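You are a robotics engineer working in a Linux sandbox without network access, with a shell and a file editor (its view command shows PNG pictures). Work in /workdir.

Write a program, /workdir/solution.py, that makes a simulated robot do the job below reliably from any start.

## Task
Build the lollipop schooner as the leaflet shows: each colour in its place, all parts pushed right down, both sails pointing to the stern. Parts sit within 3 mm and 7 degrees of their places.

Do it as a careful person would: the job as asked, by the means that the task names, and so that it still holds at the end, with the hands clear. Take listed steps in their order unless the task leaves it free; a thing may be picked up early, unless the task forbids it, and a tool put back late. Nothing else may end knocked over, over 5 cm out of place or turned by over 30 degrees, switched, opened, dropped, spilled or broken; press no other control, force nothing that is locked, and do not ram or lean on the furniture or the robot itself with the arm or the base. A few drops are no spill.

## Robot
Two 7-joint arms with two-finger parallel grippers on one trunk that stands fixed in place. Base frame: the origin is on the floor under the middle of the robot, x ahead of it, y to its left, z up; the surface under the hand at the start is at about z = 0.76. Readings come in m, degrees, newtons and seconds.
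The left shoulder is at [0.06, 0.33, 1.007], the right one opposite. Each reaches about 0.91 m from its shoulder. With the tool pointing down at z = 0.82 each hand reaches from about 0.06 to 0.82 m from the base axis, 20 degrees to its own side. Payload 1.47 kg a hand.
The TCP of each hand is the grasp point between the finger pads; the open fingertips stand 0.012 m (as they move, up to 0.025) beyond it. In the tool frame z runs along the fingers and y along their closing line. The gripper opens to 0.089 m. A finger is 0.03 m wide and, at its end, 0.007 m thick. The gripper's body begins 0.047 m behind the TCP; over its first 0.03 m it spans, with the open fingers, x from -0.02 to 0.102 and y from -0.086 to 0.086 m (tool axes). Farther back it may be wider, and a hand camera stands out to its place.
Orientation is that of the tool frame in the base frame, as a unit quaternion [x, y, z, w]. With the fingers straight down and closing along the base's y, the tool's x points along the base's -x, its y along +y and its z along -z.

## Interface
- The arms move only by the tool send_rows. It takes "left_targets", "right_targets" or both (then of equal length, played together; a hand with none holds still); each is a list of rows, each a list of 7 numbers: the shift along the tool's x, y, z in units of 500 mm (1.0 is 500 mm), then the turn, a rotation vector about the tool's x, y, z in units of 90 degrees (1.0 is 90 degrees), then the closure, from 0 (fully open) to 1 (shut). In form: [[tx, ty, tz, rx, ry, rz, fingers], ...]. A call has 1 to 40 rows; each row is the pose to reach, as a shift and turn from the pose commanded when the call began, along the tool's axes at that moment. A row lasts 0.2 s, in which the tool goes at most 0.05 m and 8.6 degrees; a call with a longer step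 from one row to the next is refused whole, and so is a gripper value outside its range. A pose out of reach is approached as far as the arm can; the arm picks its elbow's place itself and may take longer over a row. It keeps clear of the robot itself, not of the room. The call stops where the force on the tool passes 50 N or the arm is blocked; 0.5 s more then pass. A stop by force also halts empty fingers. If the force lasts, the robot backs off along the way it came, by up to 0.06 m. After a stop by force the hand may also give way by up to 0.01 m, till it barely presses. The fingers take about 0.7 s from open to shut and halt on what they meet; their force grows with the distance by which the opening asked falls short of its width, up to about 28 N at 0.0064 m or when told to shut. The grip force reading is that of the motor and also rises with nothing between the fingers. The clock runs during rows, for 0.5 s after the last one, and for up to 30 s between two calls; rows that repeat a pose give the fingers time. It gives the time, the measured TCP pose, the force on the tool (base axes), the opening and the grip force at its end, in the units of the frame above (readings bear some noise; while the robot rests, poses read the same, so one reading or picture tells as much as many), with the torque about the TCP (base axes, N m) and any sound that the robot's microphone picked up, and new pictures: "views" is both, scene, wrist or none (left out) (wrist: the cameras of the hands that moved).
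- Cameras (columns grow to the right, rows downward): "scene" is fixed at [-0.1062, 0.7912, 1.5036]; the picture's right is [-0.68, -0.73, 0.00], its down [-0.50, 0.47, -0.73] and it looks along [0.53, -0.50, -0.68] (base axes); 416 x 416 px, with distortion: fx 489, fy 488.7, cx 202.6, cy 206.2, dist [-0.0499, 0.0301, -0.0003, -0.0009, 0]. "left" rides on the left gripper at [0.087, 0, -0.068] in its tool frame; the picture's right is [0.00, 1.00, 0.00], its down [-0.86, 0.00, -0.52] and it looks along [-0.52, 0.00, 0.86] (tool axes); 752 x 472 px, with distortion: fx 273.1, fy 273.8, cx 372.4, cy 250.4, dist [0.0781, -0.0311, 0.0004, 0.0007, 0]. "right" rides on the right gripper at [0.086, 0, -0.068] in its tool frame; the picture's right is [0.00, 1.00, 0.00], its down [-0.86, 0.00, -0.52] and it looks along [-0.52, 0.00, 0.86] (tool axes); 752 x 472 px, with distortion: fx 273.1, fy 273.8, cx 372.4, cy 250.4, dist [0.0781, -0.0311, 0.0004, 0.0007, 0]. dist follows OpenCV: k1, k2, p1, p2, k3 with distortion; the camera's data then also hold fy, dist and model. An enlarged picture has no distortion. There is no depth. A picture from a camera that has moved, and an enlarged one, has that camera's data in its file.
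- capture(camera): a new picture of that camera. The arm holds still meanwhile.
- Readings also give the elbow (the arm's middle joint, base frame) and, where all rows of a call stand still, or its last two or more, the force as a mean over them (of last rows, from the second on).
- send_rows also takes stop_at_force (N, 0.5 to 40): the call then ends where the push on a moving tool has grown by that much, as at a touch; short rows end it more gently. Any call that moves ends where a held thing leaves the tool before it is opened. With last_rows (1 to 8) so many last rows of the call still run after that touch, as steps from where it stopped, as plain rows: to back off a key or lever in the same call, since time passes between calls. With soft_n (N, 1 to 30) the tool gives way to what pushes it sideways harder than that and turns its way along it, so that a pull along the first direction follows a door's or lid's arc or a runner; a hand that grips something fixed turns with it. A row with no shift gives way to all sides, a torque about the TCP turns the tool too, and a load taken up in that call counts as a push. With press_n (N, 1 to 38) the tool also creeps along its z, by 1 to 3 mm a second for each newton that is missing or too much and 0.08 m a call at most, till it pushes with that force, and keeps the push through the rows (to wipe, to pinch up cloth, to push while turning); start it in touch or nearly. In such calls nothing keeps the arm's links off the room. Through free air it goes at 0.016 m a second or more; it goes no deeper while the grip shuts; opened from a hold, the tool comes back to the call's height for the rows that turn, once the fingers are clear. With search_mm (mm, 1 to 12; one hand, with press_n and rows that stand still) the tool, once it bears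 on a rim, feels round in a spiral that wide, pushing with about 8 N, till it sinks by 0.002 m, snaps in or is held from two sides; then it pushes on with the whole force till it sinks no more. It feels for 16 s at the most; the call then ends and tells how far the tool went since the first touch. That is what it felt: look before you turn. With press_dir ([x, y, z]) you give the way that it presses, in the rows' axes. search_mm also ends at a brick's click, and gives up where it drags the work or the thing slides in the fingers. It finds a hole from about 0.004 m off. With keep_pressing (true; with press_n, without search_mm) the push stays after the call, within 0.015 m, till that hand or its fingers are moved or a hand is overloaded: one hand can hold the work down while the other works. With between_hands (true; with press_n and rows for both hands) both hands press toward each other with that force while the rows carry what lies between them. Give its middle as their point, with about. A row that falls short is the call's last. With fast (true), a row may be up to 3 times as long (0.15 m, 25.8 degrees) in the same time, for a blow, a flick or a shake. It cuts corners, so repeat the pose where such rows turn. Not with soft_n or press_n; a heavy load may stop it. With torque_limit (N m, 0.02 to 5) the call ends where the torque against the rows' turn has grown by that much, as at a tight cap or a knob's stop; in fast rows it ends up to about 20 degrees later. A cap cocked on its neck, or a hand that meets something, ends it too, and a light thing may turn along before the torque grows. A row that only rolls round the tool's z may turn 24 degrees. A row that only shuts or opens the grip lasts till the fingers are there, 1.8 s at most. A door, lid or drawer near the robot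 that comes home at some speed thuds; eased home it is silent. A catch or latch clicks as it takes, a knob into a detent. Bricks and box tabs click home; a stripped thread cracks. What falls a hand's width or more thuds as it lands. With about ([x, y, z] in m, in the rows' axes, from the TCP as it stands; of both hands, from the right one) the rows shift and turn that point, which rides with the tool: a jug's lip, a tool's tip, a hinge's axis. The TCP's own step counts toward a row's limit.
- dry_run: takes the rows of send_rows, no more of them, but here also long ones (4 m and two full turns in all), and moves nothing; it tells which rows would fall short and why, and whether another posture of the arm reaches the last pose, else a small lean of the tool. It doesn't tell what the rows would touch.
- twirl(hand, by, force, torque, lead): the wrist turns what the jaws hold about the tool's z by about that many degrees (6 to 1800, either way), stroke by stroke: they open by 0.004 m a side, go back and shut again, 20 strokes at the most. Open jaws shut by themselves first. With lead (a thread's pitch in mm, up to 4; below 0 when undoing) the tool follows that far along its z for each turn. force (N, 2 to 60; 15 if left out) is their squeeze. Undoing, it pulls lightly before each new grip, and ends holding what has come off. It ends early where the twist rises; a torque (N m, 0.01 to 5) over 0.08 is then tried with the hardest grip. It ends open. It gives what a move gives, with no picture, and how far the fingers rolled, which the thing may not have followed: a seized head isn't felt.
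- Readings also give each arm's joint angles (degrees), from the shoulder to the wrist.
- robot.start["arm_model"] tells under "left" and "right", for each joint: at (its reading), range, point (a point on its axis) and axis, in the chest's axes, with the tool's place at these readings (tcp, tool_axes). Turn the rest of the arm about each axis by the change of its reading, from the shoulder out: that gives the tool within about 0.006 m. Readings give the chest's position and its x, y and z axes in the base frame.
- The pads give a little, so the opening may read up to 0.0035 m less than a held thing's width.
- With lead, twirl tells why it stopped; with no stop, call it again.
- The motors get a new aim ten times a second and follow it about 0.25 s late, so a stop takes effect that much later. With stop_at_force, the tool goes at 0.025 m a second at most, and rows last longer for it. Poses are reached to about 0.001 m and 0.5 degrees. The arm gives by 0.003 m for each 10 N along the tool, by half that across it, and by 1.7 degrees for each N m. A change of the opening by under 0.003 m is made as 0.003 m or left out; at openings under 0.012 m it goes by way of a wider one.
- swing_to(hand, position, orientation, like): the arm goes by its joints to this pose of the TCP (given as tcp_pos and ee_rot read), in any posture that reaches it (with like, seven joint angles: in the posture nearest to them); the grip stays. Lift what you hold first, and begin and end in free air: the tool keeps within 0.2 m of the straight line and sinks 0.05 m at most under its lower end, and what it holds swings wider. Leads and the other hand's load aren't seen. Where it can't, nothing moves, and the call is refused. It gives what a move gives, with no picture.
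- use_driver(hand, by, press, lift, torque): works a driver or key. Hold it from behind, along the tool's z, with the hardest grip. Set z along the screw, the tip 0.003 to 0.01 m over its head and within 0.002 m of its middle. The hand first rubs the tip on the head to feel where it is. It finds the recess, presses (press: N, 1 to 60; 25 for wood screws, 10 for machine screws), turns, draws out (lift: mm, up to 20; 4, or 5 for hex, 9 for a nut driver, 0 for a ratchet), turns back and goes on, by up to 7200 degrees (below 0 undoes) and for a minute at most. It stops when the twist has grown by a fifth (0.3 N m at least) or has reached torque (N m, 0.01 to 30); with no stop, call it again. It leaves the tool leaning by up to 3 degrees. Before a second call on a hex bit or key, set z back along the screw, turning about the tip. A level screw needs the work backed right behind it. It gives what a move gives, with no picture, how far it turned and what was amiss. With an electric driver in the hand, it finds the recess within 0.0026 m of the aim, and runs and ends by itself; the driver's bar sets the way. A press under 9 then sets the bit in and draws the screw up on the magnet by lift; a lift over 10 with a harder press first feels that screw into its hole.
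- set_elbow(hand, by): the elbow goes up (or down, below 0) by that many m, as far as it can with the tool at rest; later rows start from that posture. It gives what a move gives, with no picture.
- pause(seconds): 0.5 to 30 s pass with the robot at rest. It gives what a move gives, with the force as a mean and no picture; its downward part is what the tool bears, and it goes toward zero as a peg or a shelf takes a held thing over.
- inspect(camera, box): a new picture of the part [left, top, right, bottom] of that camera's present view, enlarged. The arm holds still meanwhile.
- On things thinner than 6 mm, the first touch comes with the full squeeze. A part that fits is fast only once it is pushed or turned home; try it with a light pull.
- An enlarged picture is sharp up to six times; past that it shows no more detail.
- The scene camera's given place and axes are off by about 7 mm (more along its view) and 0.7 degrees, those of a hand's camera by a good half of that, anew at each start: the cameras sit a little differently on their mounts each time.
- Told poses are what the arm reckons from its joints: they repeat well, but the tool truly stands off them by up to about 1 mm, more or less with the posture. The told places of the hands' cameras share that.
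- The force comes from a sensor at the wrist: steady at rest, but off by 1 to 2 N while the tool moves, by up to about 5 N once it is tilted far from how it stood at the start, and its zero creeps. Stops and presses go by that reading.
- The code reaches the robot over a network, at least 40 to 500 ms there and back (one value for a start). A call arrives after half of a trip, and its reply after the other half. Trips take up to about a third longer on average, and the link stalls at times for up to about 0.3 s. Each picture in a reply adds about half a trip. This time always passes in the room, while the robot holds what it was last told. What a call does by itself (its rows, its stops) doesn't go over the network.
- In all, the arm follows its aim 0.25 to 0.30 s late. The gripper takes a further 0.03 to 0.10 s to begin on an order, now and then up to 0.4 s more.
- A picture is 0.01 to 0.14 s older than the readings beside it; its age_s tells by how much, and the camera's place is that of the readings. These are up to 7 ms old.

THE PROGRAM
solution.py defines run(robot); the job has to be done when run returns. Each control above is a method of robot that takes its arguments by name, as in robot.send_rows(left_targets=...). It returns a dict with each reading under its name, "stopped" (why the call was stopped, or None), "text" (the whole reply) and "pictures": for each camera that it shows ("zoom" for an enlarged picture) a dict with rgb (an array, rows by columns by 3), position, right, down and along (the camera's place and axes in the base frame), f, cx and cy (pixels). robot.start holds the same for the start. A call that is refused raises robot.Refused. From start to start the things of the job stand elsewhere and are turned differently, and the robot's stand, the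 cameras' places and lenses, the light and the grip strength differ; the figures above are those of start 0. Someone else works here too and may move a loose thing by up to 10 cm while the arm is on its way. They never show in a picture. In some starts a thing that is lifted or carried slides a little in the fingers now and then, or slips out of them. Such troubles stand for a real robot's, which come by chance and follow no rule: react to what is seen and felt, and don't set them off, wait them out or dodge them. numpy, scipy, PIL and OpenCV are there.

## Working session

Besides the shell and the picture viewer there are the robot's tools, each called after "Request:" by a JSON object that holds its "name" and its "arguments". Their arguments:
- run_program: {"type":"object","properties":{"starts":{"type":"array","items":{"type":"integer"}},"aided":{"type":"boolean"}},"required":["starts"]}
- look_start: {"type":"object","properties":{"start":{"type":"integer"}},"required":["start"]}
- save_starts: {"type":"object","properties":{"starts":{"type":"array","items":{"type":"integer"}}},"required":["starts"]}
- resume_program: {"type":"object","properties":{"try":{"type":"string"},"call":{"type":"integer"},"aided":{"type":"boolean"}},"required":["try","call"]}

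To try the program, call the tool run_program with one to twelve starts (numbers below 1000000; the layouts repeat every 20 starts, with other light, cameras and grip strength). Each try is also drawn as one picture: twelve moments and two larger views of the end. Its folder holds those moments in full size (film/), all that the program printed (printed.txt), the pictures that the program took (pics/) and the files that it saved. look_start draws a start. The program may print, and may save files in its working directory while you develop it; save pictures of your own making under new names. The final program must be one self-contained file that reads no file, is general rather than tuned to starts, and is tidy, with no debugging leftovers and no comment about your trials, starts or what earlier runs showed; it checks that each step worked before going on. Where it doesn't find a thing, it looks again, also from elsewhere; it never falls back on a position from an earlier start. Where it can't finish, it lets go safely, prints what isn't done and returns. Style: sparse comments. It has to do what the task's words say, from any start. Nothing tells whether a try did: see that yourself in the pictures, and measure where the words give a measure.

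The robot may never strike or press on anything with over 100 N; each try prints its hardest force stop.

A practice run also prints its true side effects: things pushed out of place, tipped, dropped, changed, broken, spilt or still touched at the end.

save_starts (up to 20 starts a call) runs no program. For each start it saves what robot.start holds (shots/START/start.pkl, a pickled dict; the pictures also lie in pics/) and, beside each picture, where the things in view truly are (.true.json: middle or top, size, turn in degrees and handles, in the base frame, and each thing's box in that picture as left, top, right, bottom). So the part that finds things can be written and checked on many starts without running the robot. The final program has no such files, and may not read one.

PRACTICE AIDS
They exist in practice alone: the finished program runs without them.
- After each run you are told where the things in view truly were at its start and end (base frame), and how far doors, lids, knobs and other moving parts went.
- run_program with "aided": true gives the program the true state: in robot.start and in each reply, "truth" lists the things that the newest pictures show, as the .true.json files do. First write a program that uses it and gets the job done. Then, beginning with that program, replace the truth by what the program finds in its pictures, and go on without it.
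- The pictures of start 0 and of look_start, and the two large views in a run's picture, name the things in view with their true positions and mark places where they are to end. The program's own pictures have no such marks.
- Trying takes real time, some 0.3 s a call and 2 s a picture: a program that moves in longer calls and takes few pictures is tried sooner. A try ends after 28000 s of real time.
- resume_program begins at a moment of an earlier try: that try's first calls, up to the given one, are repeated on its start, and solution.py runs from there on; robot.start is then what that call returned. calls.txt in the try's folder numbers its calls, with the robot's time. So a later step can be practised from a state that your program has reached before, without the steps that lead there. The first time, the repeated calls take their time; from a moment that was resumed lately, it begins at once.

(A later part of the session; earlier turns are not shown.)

```bash
cd /workdir; cat src/j_job.py
```

```text
# ---------------------------------------------------------------- the job

# Where a part goes in the hull's frame, over what stretch it is guided, and how far it may drop at the end (mm).
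Place = collections.namedtuple('Place', 'name kind at travel slack mast', defaults=(0, None))
MAIN_MAST, FOREMAST = Place('main mast', 'mast', (0, 0, 0), 23), Place('foremast', 'mast', (102, 0, 0), 23)
STEPS = [
    [Place('rudder', 'rudder', (-110, 0, 0), 19, 4), Place('cabin', 'cabin', (-59, 0, 0), 9, 2)],
    [Place('lifebuoy', 'lifebuoy', (-59, 0, 26), 9)],
    [MAIN_MAST, FOREMAST],
    [Place('aft port lollipop', 'red lollipop', (22, 33, 41), 24),
     Place('fore port lollipop', 'teal lollipop', (70, 33, 41), 24),
     Place('aft starboard lollipop', 'teal lollipop', (22, -33, 41), 24),
     Place('fore starboard lollipop', 'red lollipop', (70, -33, 41), 24)],
    [Place('mainsail', 'white sail', (0, 0, 45), 120, 0, MAIN_MAST), Place('foresail', 'red sail', (102, 0, 45), 120, 0, FOREMAST)],
    [Place('main pennant', 'blue pennant', (0, 0, 150), 15, 0, MAIN_MAST),
     Place('fore pennant', 'yellow pennant', (102, 0, 150), 15, 0, FOREMAST)]]
PLACES = [place for step in STEPS for place in step]
NARROW, LIFT, MARGINS = 0.014, 0.055, (2 * MM, 1.1 * MM)
LEVEL = spread([3, 3, 0.7], [0.1, 0.1, 1.5])


def hover_height(place):
    return (max(place.travel, 28 if place.kind == 'rudder' else 0) + 18) * MM


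def whereabouts(thing, margin=0.012):
    return round_about(apply(thing.T, thing.shape.corners[::7]), margin)


def plain(thing):
    """Whether the last fit found the thing's edges."""
    return thing.support > 0.5 and thing.lines > 15


class Astray(Trouble):
    pass


class Scene:
    """Keeps track of where the things are."""

    def __init__(self, robot):
        self.room = Room()
        self.arms = left, right = [Arm(robot, side, self.room) for side in ('left', 'right')]
        left.other, right.other = right, left
        self.hull, self.boards, self.mounted, self.missing = None, [], {}, []
        self.tries = collections.Counter()

    def loose(self):
        taken = [self.hull, *self.boards, *self.mounted.values(), *(arm.load for arm in self.arms)]
        return [t for t in self.room.things if t not in taken]

    def lose(self, part):
        self.room.things.remove(part)
        self.mounted = {place: t for place, t in self.mounted.items() if t is not part}
        self.missing.append(part)
        for arm in self.arms:
            if arm.load is part:
                arm.hold(None)

    def refit(self, priors, views, ranges, **options):
        """Fits the things; what is mounted moves with the hull."""
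        before = self.hull.T
        if self.hull in priors:
            self.hull.T = pose([*before[:2, 3], self.room.table + DECK * MM]) @ turn(Z, heading(before[:, 0]))
        fit(priors, views, self.room.things, ranges, **options)
        for thing in self.mounted.values():
            if thing not in priors:
                thing.T = self.hull.T @ inv(before) @ thing.T

    def overview(self, aside=0):
        for arm, y in zip(self.arms, (0.42, -0.08)):
            T = frame([0.39 + aside / 2, y + aside, self.room.table + 0.4], -Z, Y)
            q = arm.posture(T, self.room.things, near=arm.q)[0]
            if q is not None:
                arm.travel(q)
        return [arm.picture() for arm in self.arms]

    def outline_of(self, kind, views, height, taken):
        T, score = match_outline(views, kind, self.room.table + height * MM, self.room.front, taken)
        if score < 0.35:
            raise Trouble(f'the {kind} is not to be seen')
        return T

    def views_of(self, centre, radius, bearing=0):
        """Pictures of a place from all sides."""
        points = centre + radius * np.array(box((-0.7, 0, 0.7), (-0.7, 0, 0.7), (0,)))
        arms = sorted((arm for arm in self.arms if not arm.load), key=lambda arm: norm(arm.chain.shoulder - centre))
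        distances, views = np.array([1, 1.17, 1.4]) * (0.13 + radius), []
        for arm in arms:
            if not arm.other.load:
                arm.make_room([frame(centre + [0, dy, 0.2], -Z, Y) for dy in (-0.12, 0.12)])
            arm.open(NARROW)
            for way in (level(bearing + a, rise) for a, rise in ((72, 52), (0, 66), (288, 52), (180, 55))):
                if arm.look_at(points, distances, lambda w: (angle(w, way) / 20) ** 2, [t for t in self.room.things if t.kind in SHAPES]):
                    views.append(arm.picture(round_about(centre, radius) if radius < 0.1 else None))
            if len(views) > 2:
                break
        return views

    def survey(self, aside):
        room = self.room
        room.things = []
        for arm in self.arms:
            arm.open(NARROW)
            arm.line(shifted(arm.T, Z * (room.table + 0.38 - arm.T[2, 3])), step=0.045)
        views = self.overview(aside)
        room.front, self.boards = front_edge(views, room.table), []
        for _ in range(2):
            T = self.outline_of('lollipop board', views, 9, self.boards)
            self.boards.append(Thing('lollipop board', T @ turn(Z, 180 * (T[0, 0] < 0))))
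        self.boards = [Thing(kind, t.T) for kind, t in zip(('lollipop board', 'rigging board'), sorted(self.boards, key=lambda t: t.T[1, 3]))]
        room.front = max(room.front, min(apply(t.T, t.shape.corners)[:, 0].min() for t in self.boards) - 0.04)
        self.hull = Thing('hull', self.outline_of('hull', views, DECK, self.boards))
        room.things = fixtures = [self.hull] + self.boards
        fit({t: spread([8, 8, 0.2], [0.05, 0.05, 2]) for t in fixtures}, views, [], (16, 10, 6, 4))
        for arm in self.arms:
            balance_colours(arm, views, fixtures)
        map_clutter(room, views)
        room.things = fixtures + [Thing('unknown', t.T, Shape([Piece(box((-130, 130), (-145, 145), (0, top)), ANY)], 30))
                                  for t, top in zip(self.boards, (100, 195))]
        close = [self.views_of(t.T[:3, 3] + 0.03 * Z, 0.165) for t in self.boards]
        views += close[0] + close[1]
        deck = apply(self.hull.T, MM * np.array(box((-124, 25, 174), (-50, 50), (1,))))
        for arm, bearing in zip(self.arms, (120, 240)):
            if arm.look_at(deck, (0.27, 0.33, 0.4), lambda w: (angle(w, level(bearing, 55)) / 25) ** 2, fixtures):
                views.append(arm.picture(deck))
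        room.things = list(fixtures)
        fit({t: spread([5, 5, 0.2], [0.05, 0.05, 1]) for t in fixtures}, views, [], (14, 9, 5, 3, 2, 1.5),
            {arm: spread(5, 0.4) for arm in self.arms})
        for arm in self.arms:
            balance_colours(arm, views, fixtures)
        map_clutter(room, views)
        self.missing = [Thing(place.kind, self.boards[place.kind.split()[-1] in ('mast', 'sail', 'pennant')].T) for place in PLACES]
        for board, pictures in zip(self.boards, close):
            self.search(pictures, board.T[:3, 3], 0.25, [t for t in self.missing if t.T is board.T])

    def search(self, views, centre, radius, wanted):
        found = Search(self.room, views, centre, radius, self.room.things).find([t.kind for t in wanted], wanted)
        for thing in found:
            self.missing.remove(min((t for t in self.missing if t.kind == thing.kind), key=lambda t: norm(t.middle - thing.middle)))
            self.room.things.append(thing)
        if found:
            fit({t: spread(2, 6) for t in found}, views, self.room.things, (3, 2, 1.5))

    def look_over(self, centre, radius, bearing=0):
        """Brings the knowledge of a place up to date and looks there for what is missing."""
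        views = self.views_of(centre, radius, bearing)
        if len(views) < 2:
            return
        for fixture in [self.hull] + self.boards:
            if fixture.distance(centre[None], 0.3)[0] < radius:
                self.refit({fixture: LEVEL}, views, (8, 4, 2), steady=True)
                if fixture.support < 0.4 and fixture.lines > 100:
                    return self.find_again(fixture)
        for thing in self.loose():
            if norm((thing.middle - centre)[:2]) < radius + 0.03:
                fit({thing: spread(1.5, 4)}, views, self.room.things, (3, 2, 1.5), steady=True)
                if thing.support < 0.55 and thing.lines > 40:
                    self.lose(thing)
        self.search(views, centre, radius + 0.03, list(self.missing))

    def find_again(self, fixture):
        """Finds the hull or a board after it has been moved."""
        views, before = self.overview(RNG.uniform(-0.05, 0.05)), fixture.T
        others = [t for t in [self.hull] + self.boards if t is not fixture]
        T = self.outline_of(fixture.kind, views, (before[2, 3] - self.room.table) / MM, others)
        fixture.T = min(T, T @ turn(Z, 180 * (fixture is not self.hull)), key=lambda T: gap(T, before)[1])
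        fit({fixture: spread([8, 8, 0.2], [0.05, 0.05, 2])}, views, others, (16, 10, 6, 4, 2))
        riders = self.mounted.values() if fixture is self.hull else [
            t for t in self.loose() if fixture.shape.distance(apply(inv(before), t.middle[None]) * [1, 1, 0], 1)[0] == 0]
        for thing in riders:
            thing.T = fixture.T @ inv(before) @ thing.T

    def locate(self, part):
        """Looks for a missing part where it was last known to be, and then all along the table."""
        last = np.r_[max(part.middle[0], self.room.front + 0.06), part.middle[1], self.room.table + 0.025]
        sweep = [np.array([self.room.front + 0.17, y, last[2]]) for y in np.arange(-0.45, 0.8, 0.24)]
        places = [(last, 0.125, 0), (last, 0.17, 40)] + [(p, 0.18, 20) for p in sorted(sweep, key=lambda p: norm(p - last))]
        for place in places:
            if part in self.missing:
                self.look_over(*place)
        if part in self.missing:
            raise Trouble(f'the {part.kind} is nowhere to be seen')

    def goal(self, place):
        """Where the part belongs, going by the mast as it stands if it sits on one."""
        if place.mast in self.mounted:
            mast = self.mounted[place.mast].T
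            return frame(apply(mast, place.at[2] * MM * Z), mast[:3, 2], self.hull.T[:3, 1])
        return self.hull.T @ pose(np.array(place.at) * MM)

    def error(self, place, part):
        """How far the part is above and beside its place, and by what turn."""
        goal = nearest_like(part.kind, self.goal(place), part.T)
        return (part.T - goal)[:3, 3] @ goal[:3, 2], (part.T - goal)[:3, 3] @ goal[:3, :2], gap(goal, part.T)[1]

    def sits(self, place, part):
        high, aside, degrees = self.error(place, part)
        return high < 2.2 * MM and norm(aside) < 3 * MM and degrees < 5.5

    def guided(self, place, part):
        """Whether the part is on its pin or in its hole, however far."""
        high, aside, _ = self.error(place, part)
        return high < (place.travel - 2) * MM and norm(aside) < 6 * MM and angle(part.T[:3, 2], Z) % 168 < 12

    def base_priors(self, place):
        mast = self.mounted.get(place.mast)
        if mast:
            return {mast: spread([1.2, 1.2, 0.7], 2, lever=mast.T[:3, 3] - 0.012 * Z - mast.middle)}
        return {self.hull: LEVEL}

    def watch(self, arm, points, subjects, later=(), unlike=None):
        """Pictures of the points from the arm as it stands and, across its line of sight, from the other one."""
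        own = unit(arm.camera().eye - points.mean(0))

        def penalty(way):
            return 4 * (way @ own) ** 2 + 5 * (way[2] - 0.55) ** 2 + (0 if unlike is None else 5 * (angle(way, unlike) < 35))

        hiders, arms = [t for t in self.room.things if t not in subjects], [arm]
        arm.other.open(NARROW)
        if arm.other.look_at(points, (0.17, 0.22, 0.3), penalty, hiders, arm.bodies([arm.T, *later])):
            arms.append(arm.other)
        return [a.picture(round_about(points, 0.022)) for a in arms]


class Builder(Scene):
    def grip_prior(self, arm, slip=1):
        return spread([2.5 * slip, 0.7, 2.5 * slip], [2.5, 5 * slip, 2.5], arm.T, apply(arm.T, 0.014 * Z) - arm.load.middle)

    def see_load(self, arm, views, priors=None):
        """Finds the held part in the views, also if it has slid in the fingers."""
        part = arm.load
        self.refit({part: self.grip_prior(arm), **(priors or {})}, views, (7, 4, 2.5, 1.5))
        if part.support < 0.6:
            held, pivot = arm.T @ arm.grip, apply(arm.T, 0.014 * Z)
            slides = RNG.normal(size=(3000, 6)) * [0.009, 0.001, 0.009, 0.06, 0.45, 0.06] * RNG.random((3000, 1)) ** 0.5
            poses = np.array([about(pivot, pose(R=arm.T[:3, :3]) @ twist(s) @ pose(R=arm.T[:3, :3].T)) @ held for s in slides])
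            others = [t for t in self.room.things if t is not part]
            slid = Search(self.room, views, pivot, part.shape.radius + 0.04, others, aloft=True).best(part.kind, poses)
            if slid.support > part.support + 0.05:
                part.T = slid.T
                self.refit({part: self.grip_prior(arm), **(priors or {})}, views, (3, 2, 1.5))
        if not plain(part):
            arm.carry()
        return plain(part)

    def place_site(self, place, part, arms, pinches, margin=2 * MM):
        return Site(arms, part, self.goal(place), pinches, hover_height(place), place.slack * MM, margin)

    def pick_site(self, part, margin):
        guides = [p for p in PLACES if p.kind == part.kind and self.guided(p, part)]
        return Site(self.arms, part, part.T, pinches_of(part.kind), max([LIFT, *map(hover_height, guides)]), None, margin)

    def plan(self, part, place, margin):
        """A cost, a site and a choice for taking the part so that the same hand can mount it, or else pass it on."""
        pinches = pinches_of(part.kind)
        source, target = self.pick_site(part, margin), self.place_site(place, part, self.arms, pinches)
        direct = next((c for c in choose(pinches, [source, target])[:40] if reachable(c, [source, target])), None)
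        options = [(direct.cost, source, direct)] if direct else []
        if not direct or direct.cost > 5.5:
            for giver in varied(choose(pinches, [source], 300))[:16]:
                if len(options) < 5 and reachable(giver, [source]):
                    for taker, _ in handovers(target, giver.arm, part, inv(part.T) @ giver.poses[0], giver.width):
                        options.append((giver.cost + taker.cost + 3, source, giver))
                        break
        return min(options, key=lambda o: o[0], default=None)

    def close_on(self, arm, part, T, width):
        """Goes in along the fingers and grips."""
        before = arm.width
        stopped = arm.line(backed(T, STANDOFF - 0.01), T, step=0.005, stop_at_force=4)
        if stopped and gap(arm.T, T)[0] < 3 * MM:
            arm.line(backed(arm.T, 1.5 * MM))
        if not stopped or gap(arm.T, T)[0] < 5 * MM:
            if arm.shut(width):
                arm.hold(part)
                arm.pinch = width
                return True
< truncated lines 282-286 >
...rm, part):
        """Checks from close by that the part still lies as it did; gives the small correction."""
        before = part.T
        fit({part: spread([1.2, 1.2, 0.6], 2.5)}, [arm.picture(whereabouts(part, 0.02))], self.room.things, (4, 2.5, 1.5))
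        if part.lines > 15 and (not plain(part) or norm(part.middle - apply(before, part.shape.middle)) > 4 * MM):
            self.lose(part)
            raise Trouble(f'the {part.kind} is not where it was')
        return part.T @ inv(before)

    def grip(self, part, site, choice):
        arm, T = choice.arm, choice.poses[0]
        arm.open(choice.width + site.gape)
        arm.travel(site.approach(arm, T, arm.q)[0])
        arm.make_room([T, shifted(T, site.lift * Z)])
        seen = self.look_again(arm, part) @ T
        if not self.close_on(arm, part, shifted(seen, Z * max(0, T[2, 3] - seen[2, 3] - 0.5 * MM)), choice.width):
            self.lose(part)
            raise Trouble(f'no hold on the {part.kind}')
        return arm

    def pick(self, part, site, choice):
        arm = self.grip(part, site, choice)
        if arm.line(shifted(arm.T, site.lift * Z), step=0.005, stop_at_force=12) or not arm.grasps(choice.width):
            self.let_go(arm)
            self.lose(part)
            raise Trouble(f'the {part.kind} did not come along')
        return arm

    def pass_on(self, giver, place):
        """Hands the part to the other arm, in a pinch that serves to mount it."""
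        part, taker = giver.load, giver.other
        target = self.place_site(place, part, [taker], pinches_of(part.kind))
        for _ in range(4):
            choice, postures = next(handovers(target, giver, part, inv(giver.grip), giver.pinch), (None, None))
            if not choice:
                continue
            taker.open(choice.width + GAPE)
            giver.travel(postures[0])
            if not taker.reach(postures[1]):
                continue
            before = part.T
            if not self.see_load(giver, [arm.picture(whereabouts(part)) for arm in (taker, giver)]):
                raise Trouble(f'the {part.kind} is not to be seen in the hand')
            T = nearest_like(part.kind, part.T, before) @ choice.poses[1]
            giver.hold(part)
            if handover_room(T[None], choice.width, giver.T, giver.pinch)[0] > 1.5 * MM and self.close_on(taker, part, T, choice.width):
                self.let_go(giver)
                return taker
        raise Trouble(f'the {part.kind} cannot be passed to the other hand')

    def insert(self, arm, place, site):
        """Lines the part up with its place by sight and lowers it by feel. Gives False if it has to be held otherwise."""
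        part, unlike, blind, misses = arm.load, None, 0, 0
        for _ in range(12):
            goal, priors = nearest_like(part.kind, self.goal(place), part.T), self.base_priors(place)
            T, mouth = goal @ inv(arm.grip), apply(goal, mouth_of(place))
            later = [T, backed(T, STANDOFF)]
            arm.make_room(later)
            views = self.watch(arm, np.vstack([mouth, apply(part.T, key_points(part.kind))]), [part, *priors], later, unlike)
            unlike = None
            if self.see_load(arm, views, priors):
                arm.hold(part)
            if not all(map(plain, [part, *priors])):
                unlike, blind = unit(views[-1].eye - mouth), blind + 1
                if blind > 1 and plain(part):
                    raise Astray(f'the place of the {place.name} is not to be seen')
                if blind > 2 or not arm.grasps(arm.pinch):
                    raise Trouble(f'the {part.kind} is not to be seen in the hand')
                continue
            goal = nearest_like(part.kind, self.goal(place), part.T)
            T, up = goal @ inv(arm.grip), goal[:3, 2]
            short = max(0, self.hull.T[2, 3] + 1.2 * MM - apply(T, fingertips(arm.pinch))[:, 2].min())
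            if short > (place.slack + 3) * MM or clearance(arm.hand().shape, shifted(T, up * short)[None], site.things)[0] < 0.3 * MM:
                arm.line(shifted(arm.T, 0.015 * Z))
                return False
            near = shifted(T, up * (place.travel + 5) * MM)
            if np.greater(gap(arm.T, near), (4 * MM, 2.5)).any():
                level_with = shifted(near, up * max(0, (arm.T - near)[:3, 3] @ up))
                arm.line(level_with, near, step=0.006, stop_at_force=4)
                continue
            if self.lower(arm, place, shifted(T, up * short), up, [near], misses > 0):
                return True
            arm.line(shifted(arm.T, up * ((near - arm.T)[:3, 3] @ up)), step=0.004)
            unlike, misses = unit(views[-1].eye - mouth) if misses % 2 else None, misses + 1
            if misses > 4:
                break
        raise Trouble(f'the {place.name} does not go on')

    def lower(self, arm, place, T, up, via=(), feel=False):
        """Pushes the part down its guide till the tool is at T; says whether it got there."""
        def left():
            return (arm.T - T)[:3, 3] @ up

        gentle = arm.pinch == BALL
        arm.line(*via, shifted(T, -2 * MM * up), step=0.004, stop_at_force=3 if gentle else 4)
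        entered = left() < (place.travel - 4) * MM - (T @ arm.grip - self.goal(place))[:3, 3] @ up
        if feel and not entered and not gentle:
            arm.rows([arm.T] * 3, press_n=8, search_mm=4, press_dir=(-up @ arm.T[:3, :3]).tolist())
            entered = True
        if entered and left() > 1 * MM:
            arm.line(shifted(arm.T, -up * (left() + 2 * MM)), step=0.003, stop_at_force=5 if gentle else 9, soft_n=3)
        return left() < 2.5 * MM and arm.grasps(arm.pinch)

    def let_go(self, arm, gape=GAPE):
        arm.hold(None)
        arm.open(max(arm.pinch, arm.width) + gape)
        arm.line(backed(arm.T, STANDOFF), step=0.01)

    def verify(self, arm, place):
        """Measures how the part sits; unless it is home, it counts as loose again."""
        part, unlike = self.mounted[place], None
        for _ in range(2):
            part.T = nearest_like(part.kind, self.goal(place), part.T)
            priors = self.base_priors(place)
            views = self.watch(arm, apply(part.T, key_points(part.kind, True)), [part, *priors], unlike=unlike)
            self.refit({part: spread([1.5, 1.5, 4], [3, 3, 8]), **priors}, views, (6, 3.5, 2, 1.5))
            if plain(part) and self.sits(place, part):
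                return
            unlike = unit(views[-1].eye - part.middle)
        del self.mounted[place]
        if not plain(part):
            self.lose(part)
        raise Trouble(f'the {place.name} does not sit right')

    def mount(self, part, place, source, choice):
        arm = self.pick(part, source, choice)
        for _ in range(5):
            site = self.place_site(place, part, [arm], pinch_of(arm), 1 * MM)
            q = site.handy(arm)
            if q is None:
                arm = self.pass_on(arm, place)
                continue
            arm.travel(q)
            try:
                done = self.insert(arm, place, site)
            except Astray:
                self.find_again(self.hull)
                continue
            if done:
                self.mounted[place] = part
                self.let_go(arm, site.widest(arm))
                return self.verify(arm, place)
        raise Trouble(f'no way to hold the {part.kind} for its place')

    def adjust(self, part, place):
        """Turns and pushes home a part that is on its guide already; says whether there was a way to take it."""
        site = Site(self.arms, part, part.T, pinches_of(part.kind), 0, None, 1.5 * MM)
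        way_home = nearest_like(part.kind, self.goal(place), part.T) @ inv(part.T)
        for choice in choose(site.pinches, [site], 100):
            T = way_home @ choice.poses[0]
            if clearance(hand_shape(choice.width + site.gape), T[None], site.things)[0] > MM and reachable(choice, [site]):
                arm, goal = self.grip(part, site, choice), nearest_like(part.kind, self.goal(place), part.T)
                self.lower(arm, place, goal @ inv(arm.grip), goal[:3, 2])
                self.mounted[place] = part
                self.let_go(arm, site.gape)
                self.verify(arm, place)
                return True
        return False

    def set_down(self, arm):
        """Lays the load on a free spot or, failing that, on whatever is below."""
        part, depth = arm.load, arm.T[2, 3] - self.room.table
        for T in resting_places(self.room, part)[:40]:
            q = Site([arm], part, T, pinch_of(arm), LIFT, 0.015).handy(arm)
            if q is not None and arm.reach(q):
                depth = LIFT + 4 * MM
                break
        arm.line(shifted(arm.T, -depth * Z), step=0.005, stop_at_force=3)
        self.let_go(arm)
        self.lose(part)

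    def drag(self, part):
        """Slides the part into the open under the shut fingertips; says whether there was a way."""
        for arm, q, T, shift in ways_to_drag(self.arms, part):
            arm.open(3 * MM)
            arm.travel(q)
            arm.make_room([T, shifted(T, shift)])
            T = shifted(T, (self.look_again(arm, part) @ T - T)[:3, 3])
            if arm.line(shifted(T, 0.045 * Z), shifted(T, -4 * MM * Z), step=0.004, stop_at_force=2.5):
                arm.line(shifted(arm.T, shift), step=0.002, press_n=3, press_dir=(-Z @ arm.T[:3, :3]).tolist())
            arm.line(shifted(arm.T, 0.05 * Z), step=0.01)
            self.lose(part)
            return True
        return False

    def free(self, part):
        """Moves a part that cannot be taken as it lies, or a neighbour that hems it in."""
        neighbours = [t for t in self.loose() if t is not part and clearance(part.shape, part.T[None], [t], 0.03)[0] < 0.025]
        for thing in sorted([part] + neighbours, key=lambda t: self.tries[t.kind]):
            self.tries[thing.kind] += 1
            for margin in MARGINS:
                site = self.pick_site(thing, margin)
                for choice in choose(site.pinches, [site])[:30]:
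                    if reachable(choice, [site]):
                        return self.set_down(self.pick(thing, site, choice))
            if self.drag(thing):
                return None
        raise Trouble(f'the {part.kind} cannot be taken')

    def do_next(self, places):
        for part in [t for t in self.missing if t.kind in [p.kind for p in places]]:
            self.locate(part)
        pairs = [(part, place) for place in places for part in self.loose() if part.kind == place.kind]
        for part, place in pairs:
            if self.guided(place, part) and self.tries[place] % 3 < 2:
                self.tries[place] += 1
                if self.sits(place, part):
                    self.mounted[place] = part
                if place in self.mounted or self.adjust(part, place):
                    return None
        for margin in MARGINS:
            for place in places:
                plans = [(plan, part) for part, p in pairs if p is place and (plan := self.plan(part, place, margin))]
                if plans:
                    (_, source, choice), part = min(plans, key=lambda o: o[0][0])
                    self.tries[place] = 0
                    return self.mount(part, place, source, choice)
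        return self.free(pairs[RNG.integers(len(pairs))][0])

    def check_all(self):
        """Looks the boat over; what does not sit right counts as loose again."""
        views = self.views_of(apply(self.hull.T, [0, 0, 0.06]), 0.14)
        self.refit({self.hull: LEVEL}, views, (8, 4, 2))
        if not plain(self.hull):
            self.find_again(self.hull)
            raise Trouble('the boat is not where it was')
        doubtful = []
        for place, part in self.mounted.items():
            fit({part: spread(2, [3, 3, 8])}, views, self.room.things, (4, 2.5, 1.5), steady=True)
            if not (plain(part) and self.sits(place, part)):
                doubtful.append(place)
        for place in doubtful:
            self.verify(self.look_closer(self.mounted[place]), place)

    def look_closer(self, part):
        points, hiders = apply(part.T, key_points(part.kind, True)), [t for t in self.room.things if t is not part]
        for arm in sorted(self.arms, key=lambda arm: norm(arm.chain.shoulder - part.middle)):
            if arm.look_at(points, (0.17, 0.22, 0.3), lambda way: 5 * (way[2] - 0.55) ** 2, hiders):
                break
        return arm

    def recover(self):
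        """Frees the hands after something went wrong."""
        for arm in self.arms:
            arm.line(shifted(arm.T, 0.02 * Z), step=0.005, stop_at_force=8)
            if arm.load and not arm.grasps(arm.pinch):
                self.lose(arm.load)
        for arm in self.arms:
            if arm.load:
                self.set_down(arm)

    def work(self):
        """Does the next thing that is due; says whether all is done."""
        if any(arm.load for arm in self.arms):
            self.recover()
        for step in STEPS:
            if places := [place for place in step if place not in self.mounted]:
                self.do_next(places)
                return False
        self.check_all()
        return True

    def attempt(self, action, *arguments):
        try:
            return action(*arguments)
        except (Trouble, self.arms[0].robot.Refused) as trouble:
            print(f'Trouble: {trouble}.')
            self.tries['trouble'] += 1
            return False

    def build(self):
        if any(self.attempt(self.survey, aside) is None for aside in (0, 0.07, -0.07)):
            for _ in range(70):
                if self.tries['trouble'] > 30 or self.attempt(self.work):
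                    break
        if any(arm.load for arm in self.arms):
            self.attempt(self.recover)
        for arm in self.arms:
            self.attempt(arm.park)
        undone = [place.name for place in PLACES if place not in self.mounted]
        print('Not done: ' + ', '.join(undone) + '.' if undone else 'The schooner is built.')


def key_points(kind, mounted=False):
    """Points of a part that a picture has to show."""
    points = {'rudder': [(0, 0, 0), (0, 0, 14), (-30, 0, -30), (10, 0, 8)], 'cabin': box((-24, 24), (-18, 18), (4,)) + [(0, 0, 33)],
              'lifebuoy': box((-14, 14), (-14, 14), (8,)), 'mast': [(0, 0, z) for z in ((3, 45, 100, 160) if mounted else (-20, 0, 25, 50))],
              'lollipop': [(0, 0, z) for z in ((-38, -22, 0, 10) if mounted else (-64, -52, 0))],
              'sail': [(0, 0, 0), (0, 0, 25), (0, 0, 50), (-55, 0, 10)], 'pennant': [(0, 0, -8), (0, 0, 2), (0, 0, 19), (-36, 0, 11)]}
    return np.array(points[kind.split()[-1]]) * MM


def mouth_of(place):
    """Where, in the seated part's frame, it first meets its guide."""
    return np.array([0, 0, {'lollipop': -39, 'mast': 2, 'rudder': 2}.get(place.kind.split()[-1], place.travel + 2)]) * MM


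def run(robot):
    Builder(robot).build()
```

```bash
cd /workdir; cat src/f_arm.py src/e_room.py
```

```text
# ---------------------------------------------------------------- arms

SPAN, BALL = 0.0888, 26 * MM
LINK_RADII = np.array([0.085, 0.08, 0.08, 0.09, 0.065, 0.06, 0.06, 0.06, 0.07, 0.055])
MARGIN = 0.012


class Arm:
    def __init__(self, robot, side, room):
        self.robot, self.side, self.room = robot, side, room
        start = robot.start
        self.chain = Chain(start['arm_model'][side], pose(start['chest position'], np.transpose(start['chest axes'])))
        self.other = self.load = self.grip = self.pinch = None
        self.read(start)
        self.closure = float(np.clip(1 - self.width / SPAN, 0, 1))
        self.lens = start['pictures'][side]
        self.told_mount = self.mount = inv(self.T) @ camera_pose(self.lens)
        self.balance = np.ones(3, np.float32)

    def read(self, reply, expected=None):
        told = pose(reply[self.side + '_tcp_pos'], Rotation.from_quat(reply[self.side + '_ee_rot']).as_matrix())
        as_expected = expected is not None and np.less(gap(told, expected), (1.5 * MM, 0.4)).all()
        self.T = expected if as_expected else told
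        self.q = np.radians(reply[self.side + '_joint angles'])
        self.width = reply[self.side + '_gripper_width']
        self.force, self.squeeze = np.array(reply[self.side + '_ft_force']), reply[self.side + '_finger_force']
        self.carry()

    def carry(self):
        if self.load:
            self.load.T = self.T @ self.grip

    def hold(self, thing):
        self.load, self.grip = thing, thing and inv(self.T) @ thing.T

    # -------- what is in the way

    def links(self, points, axes):
        """Centres of the balls that cover the arm."""
        shoulder, upper, wrist = points[:, 1], points[:, 2], points[:, 5]
        forearm = [wrist - d * axes[:, 4] for d in (0.32, 0.24, 0.16, 0.08)]
        return np.stack([shoulder, (shoulder + upper) / 2, upper, points[:, 3], *forearm, wrist, points[:, 6]], 1)

    def hand(self, T=None, width=None):
        width = self.width if width is None else width
        return Thing('hand', self.T if T is None else T, hand_shape(round(max(width, 0), 4)))

    def body(self, q=None, width=None):
        T, points, axes = self.chain.forward(self.q if q is None else q)
        balls = [Thing('arm', pose(c), ball_shape(r)) for c, r in zip(self.links(points, axes)[0], LINK_RADII)]
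        return balls + [self.hand(None if q is None else T[0], width)]

    def link_clearance(self, q, things):
        centres = self.links(*self.chain.forward(q)[1:])[:, 2:]
        gaps = [self.room.ground(centres)] + [t.distance(centres, 0.12) for t in things]
        return (np.min(gaps, 0) - LINK_RADII[2:]).min(1)

    def obstacles(self):
        return [t for t in self.room.things if t is not self.load] + self.other.body()

    def clearance(self, q, things):
        T = self.chain.forward(q)[0]
        gaps = [self.room.clearance(self.hand().shape, T, things), self.link_clearance(q, things)]
        if self.load:
            gaps.append(self.room.clearance(self.load.shape, T @ self.grip, things))
        return np.min(gaps, 0)

    def posture(self, T, things, through=(), near=None):
        """A posture at T from which the poses `through` can be reached in straight lines, and its cost."""
        Q, cost = self.chain.postures(T)
        if near is not None:
            cost = cost + ((Q - near) ** 2) @ [0.12, 0.1, 0.12, 0.1, 0.12, 0.1, 0.03]
        order = np.argsort(cost)[:60]
        if len(order):
            order = order[self.link_clearance(Q[order], things) > MARGIN + 3 * MM][:24:2]
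        if len(order):
            Q, cost = Q[order], cost[order]
            for target in through:
                ends, ok = self.chain.track(np.tile(target, (len(Q), 1, 1)), Q)
                ok &= self.link_clearance(ends, things) > MARGIN / 2
                cost = cost + np.where(ok, np.maximum(0, self.chain.strain(ends) - self.chain.strain(Q)), np.inf)
            if np.isfinite(cost.min()):
                return Q[cost.argmin()], cost.min()
        return None, np.inf

    def passable(self, a, b, things, over_table):
        T = self.chain.forward(np.linspace(a, b, 9))[0]
        if over_table and T[:, 0, 3].min() < min(self.room.front + 0.04, T[0, 0, 3] - 0.01, T[-1, 0, 3] - 0.01):
            return False
        length = norm(np.diff(apply(T, [[0, 0, 0.12], [0.11, 0, -0.08], [0, 0, -0.25]]), axis=0), axis=2).max(1).sum()
        share = np.linspace(0, 1, int(length / 0.015) + 2)
        gaps = self.clearance(a + share[:, None] * (b - a), things)
        need = np.minimum(0.8 * gaps[0] + 0.15 * share * length, 0.8 * gaps[-1] + 0.15 * (1 - share) * length)
        return (gaps >= np.minimum(MARGIN, need)).all()

    def route(self, goal):
        """Postures that lead to the goal past everything; a load is kept over the table if it can be."""
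        things = self.obstacles()
        if self.passable(self.q, goal, things, bool(self.load)):
            return [goal]
        for over_table in (bool(self.load), False):
            share = np.clip(RNG.uniform(-0.3, 1.3, (90, 1)), 0, 1)
            seeds = self.q + share * (goal - self.q) + RNG.normal(size=(90, 7)) * (0.08 + 1.2 * share * (1 - share))
            poses, ends = self.chain.forward(seeds)[0], self.chain.forward([self.q, goal])[0][:, :3, 3]
            poses[:, :3, 3] += RNG.random((90, 1)) * (ends[0] + share * (ends[1] - ends[0]) - poses[:, :3, 3])
            lifts = RNG.uniform(0.03, 0.28, (90, 1)) * (Z + 0.35 * RNG.normal(size=(90, 3)))
            vias = self.chain.track(moved(poses, lifts), seeds)[0]
            vias = vias[np.isfinite(self.chain.strain(vias)) & (self.clearance(vias, things) > 1.3 * MARGIN)]
            nodes = np.vstack([self.q, goal, vias])
            marks = np.hstack([self.chain.forward(nodes)[0][:, :3, 3], 0.08 * nodes])
            lengths, known = norm(marks - marks[:, None], axis=2) ** 1.5 + 0.02, set()
            lengths[0, 1] = 0.01
            for _ in range(70):
                before, path = dijkstra(lengths, indices=0, return_predecessors=True)[1], [1]
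                while path[0] > 0:
                    path.insert(0, before[path[0]])
                if path[0] < 0:
                    break
                for i, j in set(zip(path, path[1:])) - known:
                    if not self.passable(nodes[i], nodes[j], things, over_table):
                        lengths[i, j] = lengths[j, i] = np.inf
                        break
                    known.add((i, j))
                else:
                    return nodes[path[1:]]
        return []

    # -------- moves

    def rows(self, poses, **options):
        """Sends the poses as rows; returns why the call was stopped, if it was."""
        steps = [inv(self.T) @ T for T in poses]
        rows = [[*(D[:3, 3] / 0.5).tolist(), *(rotvec(D[:3, :3]) * 2 / np.pi).tolist(), self.closure] for D in steps]
        reply = self.robot.send_rows(**{self.side + '_targets': rows}, **options)
        self.read(reply, None if reply['stopped'] or 'press_n' in options else poses[-1])
        return reply['stopped']

    def line(self, *stops, step=0.02, **options):
        poses = []
        for a, b in zip((self.T,) + stops, stops):
            shift, degrees = gap(a, b)
            count = int(max(shift / step, degrees / 6, degrees * 0.001 / step)) + 1
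            poses += [blend(a, b, k / count) for k in range(1, count + 1)]
        poses.append(stops[-1])
        for k in range(0, len(poses), 40):
            stopped = self.rows(poses[k:k + 40], **options)
            if stopped:
                return stopped
        return None

    def open(self, width):
        closure = float(np.clip(1 - width / SPAN, 0, 1))
        change = abs(closure - self.closure) * SPAN
        if 0.4 * MM < change < 3.2 * MM:
            self.open(width + 7 * MM)
        if change > 0.4 * MM:
            self.closure = closure
            if self.rows([self.T]):
                self.rows([self.T])

    def shut(self, width):
        """Grips something this wide: a lollipop's ball gently, all else firmly."""
        self.open(width - 2.8 * MM if width == BALL else 0)
        return self.grasps(width)

    def grasps(self, width):
        return max(width - 4 * MM, 0.2 * width) < self.width < width + 2.5 * MM and self.squeeze > 1

    def swing(self, q, splits=0):
        """Goes straight through joint space, in pieces that the robot will not take a detour for."""
        poses = self.chain.forward(np.linspace(self.q, q, 15))[0]
        T, track = poses[-1], poses[:, :3, 3]
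        plain = (np.abs(q - self.q).max() < (1.0 if self.load else 2.2)
                 and track[:, 2].min() > min(track[0, 2], track[-1, 2]) - 0.035
                 and norm(track - np.linspace(track[0], track[-1], 15), axis=1).max() < 0.15)
        if plain:
            try:
                reply = self.robot.swing_to(hand=self.side, position=T[:3, 3].tolist(), like=np.degrees(q).tolist(),
                                            orientation=Rotation.from_matrix(T[:3, :3]).as_quat().tolist())
            except self.robot.Refused:
                splits += 1
            else:
                self.read(reply)
                if reply['stopped']:
                    raise Trouble(f'the {self.side} arm was stopped on its way')
                return
        if splits > 3:
            raise Trouble(f'the {self.side} arm found no way')
        self.swing((self.q + q) / 2, splits)
        self.swing(q, splits)

    def reach(self, q):
        """Goes to the posture if there is a clear way."""
        path = self.route(q)
        for via in path:
            self.swing(via)
        return len(path) > 0

    def travel(self, q):
        if self.other.clearance([self.other.q], self.body(q))[0] < MARGIN or not self.reach(q):
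            self.other.park()
            if not self.reach(q):
                raise Trouble(f'no clear way for the {self.side} arm')

    def bodies(self, poses):
        """The arm as it will stand at these tool poses, going there in straight lines."""
        Q = self.chain.track(np.array(poses), np.tile(self.q, (len(poses), 1)))[0]
        return [thing for q in Q for thing in self.body(q, self.width + 0.02)]

    def make_room(self, poses):
        if self.other.clearance([self.other.q], self.bodies(poses))[0] < MARGIN:
            self.other.park()

    def park(self):
        sign = np.sign(self.chain.shoulder[1])
        places = [frame([0.36, sign * y, self.room.table + 0.36], -Z, level(a)) for y in (0.62, 0.5) for a in range(0, 360, 60)]
        options = [self.posture(T, self.obstacles(), near=self.q) for T in places]
        if not any(self.reach(q) for q, _ in sorted((o for o in options if o[0] is not None), key=lambda o: o[1])[:4]):
            raise Trouble(f'the {self.side} arm cannot get out of the way')

    # -------- pictures

    def camera(self, T=None):
        T = self.T if T is None else T
        return Camera(self.lens, T @ self.mount, [self.hand(T)] + self.other.body())

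    def picture(self, points=None):
        """The whole view, or the part of it that holds the points."""
        if points is None:
            picture = self.robot.capture(camera=self.side)['pictures'][self.side]
        else:
            size, local = self.camera().size, apply(inv(self.T @ self.mount), points)
            local = np.clip(local / np.maximum(local[:, 2:], 1e-3), -1.4, 1.4)
            uv = np.clip(cv2.projectPoints(local, 0 * Z, 0 * Z, *lens_of(self.lens))[0][:, 0], 0, size)
            half = size / 2 * np.clip(((np.ptp(uv, axis=0) + 12) / size).max(), 1 / 6, 1)
            middle = np.clip((uv.min(0) + uv.max(0)) / 2, half, size - half)
            window = np.r_[middle - half, middle + half].astype(int).tolist()
            picture = self.robot.inspect(camera=self.side, box=window)['pictures']['zoom']
        self.T = camera_pose(picture) @ inv(self.told_mount)
        self.carry()
        return View(picture, self.T @ self.mount, [self.hand()] + self.other.body(), self)

    def look_at(self, points, distances, penalty, hiders, keep_off=()):
        """Brings the camera to where it sees the points, if it can; `penalty` rates directions from them to it."""
        target, things = points.mean(0), self.obstacles() + list(keep_off)

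        def hidden(T):
            return 8 * (1 - self.camera(T).sees(points, hiders).mean())

        options = []
        for rise, bearing in itertools.product((20, 32, 45, 58, 72), range(0, 360, 24)):
            way = level(bearing, rise)
            cost = penalty(way)
            for roll, aim in itertools.product(range(0, 360, 45), (-4, 18)) if cost < 6 else []:
                C = frame(target, -way, -Z) @ turn(Z, roll) @ turn(X, -aim) @ inv(self.mount)
                lean = (angle(C[:3, 2], -Z) / 60) ** 2
                for k, distance in enumerate(distances) if lean < 2 else []:
                    T = shifted(C, way * distance)
                    if 0.25 < norm(T[:3, 3] - 0.25 * T[:3, 2] - self.chain.shoulder) < 0.66:
                        options.append((cost + 0.4 * k + lean + 2 * norm(T[:3, 3] - self.T[:3, 3]), T))
        options.sort(key=lambda o: o[0])
        away, found = self.camera().eye - target, [(12, None)]
        if 0.8 * min(distances) < norm(away) < 1.1 * max(distances) and self.clearance([self.q], things)[0] > MARGIN:
            found.append((penalty(unit(away)) + hidden(self.T), self.q))
        for k in range(0, len(options), 60):
            lowest = min(cost for cost, _ in found)
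            batch = [o for o in options[k:k + 60] if o[0] < lowest + 0.3]
            if not batch or (k > 240 and lowest < 7):
                break
            for (cost, T), room in zip(batch, self.room.clearance(self.hand().shape, np.array([T for _, T in batch]), things, 0.03)):
                if room > 0.025 and len(self.chain.postures(T, 15)[0]) and (cost := cost + hidden(T)) < lowest + 0.3:
                    q, strain = self.posture(T, things, near=self.q)
                    found.append((cost + 0.5 * strain, q))
                    lowest = min(lowest, found[-1][0])
        for _, q in sorted(found, key=lambda o: o[0])[:4]:
            if q is None or q is self.q or self.reach(q):
                return q is not None
        return False


# ---------------------------------------------------------------- the room

CELL, CORNER, GRID = 0.004, np.array([0.1, -0.75]), np.array([225, 450])


class Room:
    """The table, the things of the job and the clutter around them."""

    def __init__(self):
        self.table, self.front = 0.76, 0.0
        self.things = []
        self.inside = np.full(GRID, 0.15)

    def depth(self, points):
        """How far inside the clutter's outline the points lie."""
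        cell = np.clip(((points[..., :2] - CORNER) / CELL).astype(int), 0, GRID - 1)
        return self.inside[cell[..., 0], cell[..., 1]]

    def ground(self, points):
        """Distance from the table and from the clutter, which is taken to rise steeply from where it begins."""
        inside, height = self.depth(points), points[..., 2] - self.table
        top = 0.28 + 4 * np.maximum(inside - 0.15, 0)
        return np.minimum(height, np.maximum((height - 0.02 - 2.5 * inside) / 2.7, height - top))

    def clearance(self, shape, poses, things, limit=0.02):
        best = np.clip(self.ground(apply(poses, shape.corners)).min(1), 0, limit)
        k = np.flatnonzero(best > 0)
        best[k] = np.minimum(best[k], clearance(shape, poses[k], things, limit))
        return best

    def find(self, kind):
        return [t for t in self.things if t.kind == kind]


class Relief:
    """The height of the hull and the boards round a place, with their holes and without their pins."""

    def __init__(self, room, things, centre, radius):
        self.corner, self.count = centre[:2] - radius, int(radius / MM)
        eye, z = np.r_[centre[:2], 8.0], np.full((self.count,) * 2, room.table)
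        rays = unit(np.dstack([self.corner + 2 * MM * (np.indices(z.shape).transpose(1, 2, 0) + 0.5), z]) - eye).reshape(-1, 3)
        far, colour = (room.table - eye[2]) / rays[:, 2], np.zeros(len(rays), int)
        for thing in (t for t in things if t.kind in SEATS):
            thing.cast(eye, rays, far, colour)
        top = cv2.morphologyEx((eye[2] + far * rays[:, 2]).reshape(z.shape), cv2.MORPH_OPEN, np.ones((7, 7)))
        holes = cv2.dilate((colour == DARK).reshape(z.shape).astype(np.uint8), np.ones((3, 3)))
        self.top = np.maximum(cv2.erode(top, np.ones((2, 2))) - 0.025 * holes, room.table)

    def height_over(self, points):
        cell = np.clip(((points[..., :2] - self.corner) / (2 * MM)).astype(int), 0, self.count - 1)
        return points[..., 2] - self.top[cell[..., 0], cell[..., 1]]
```

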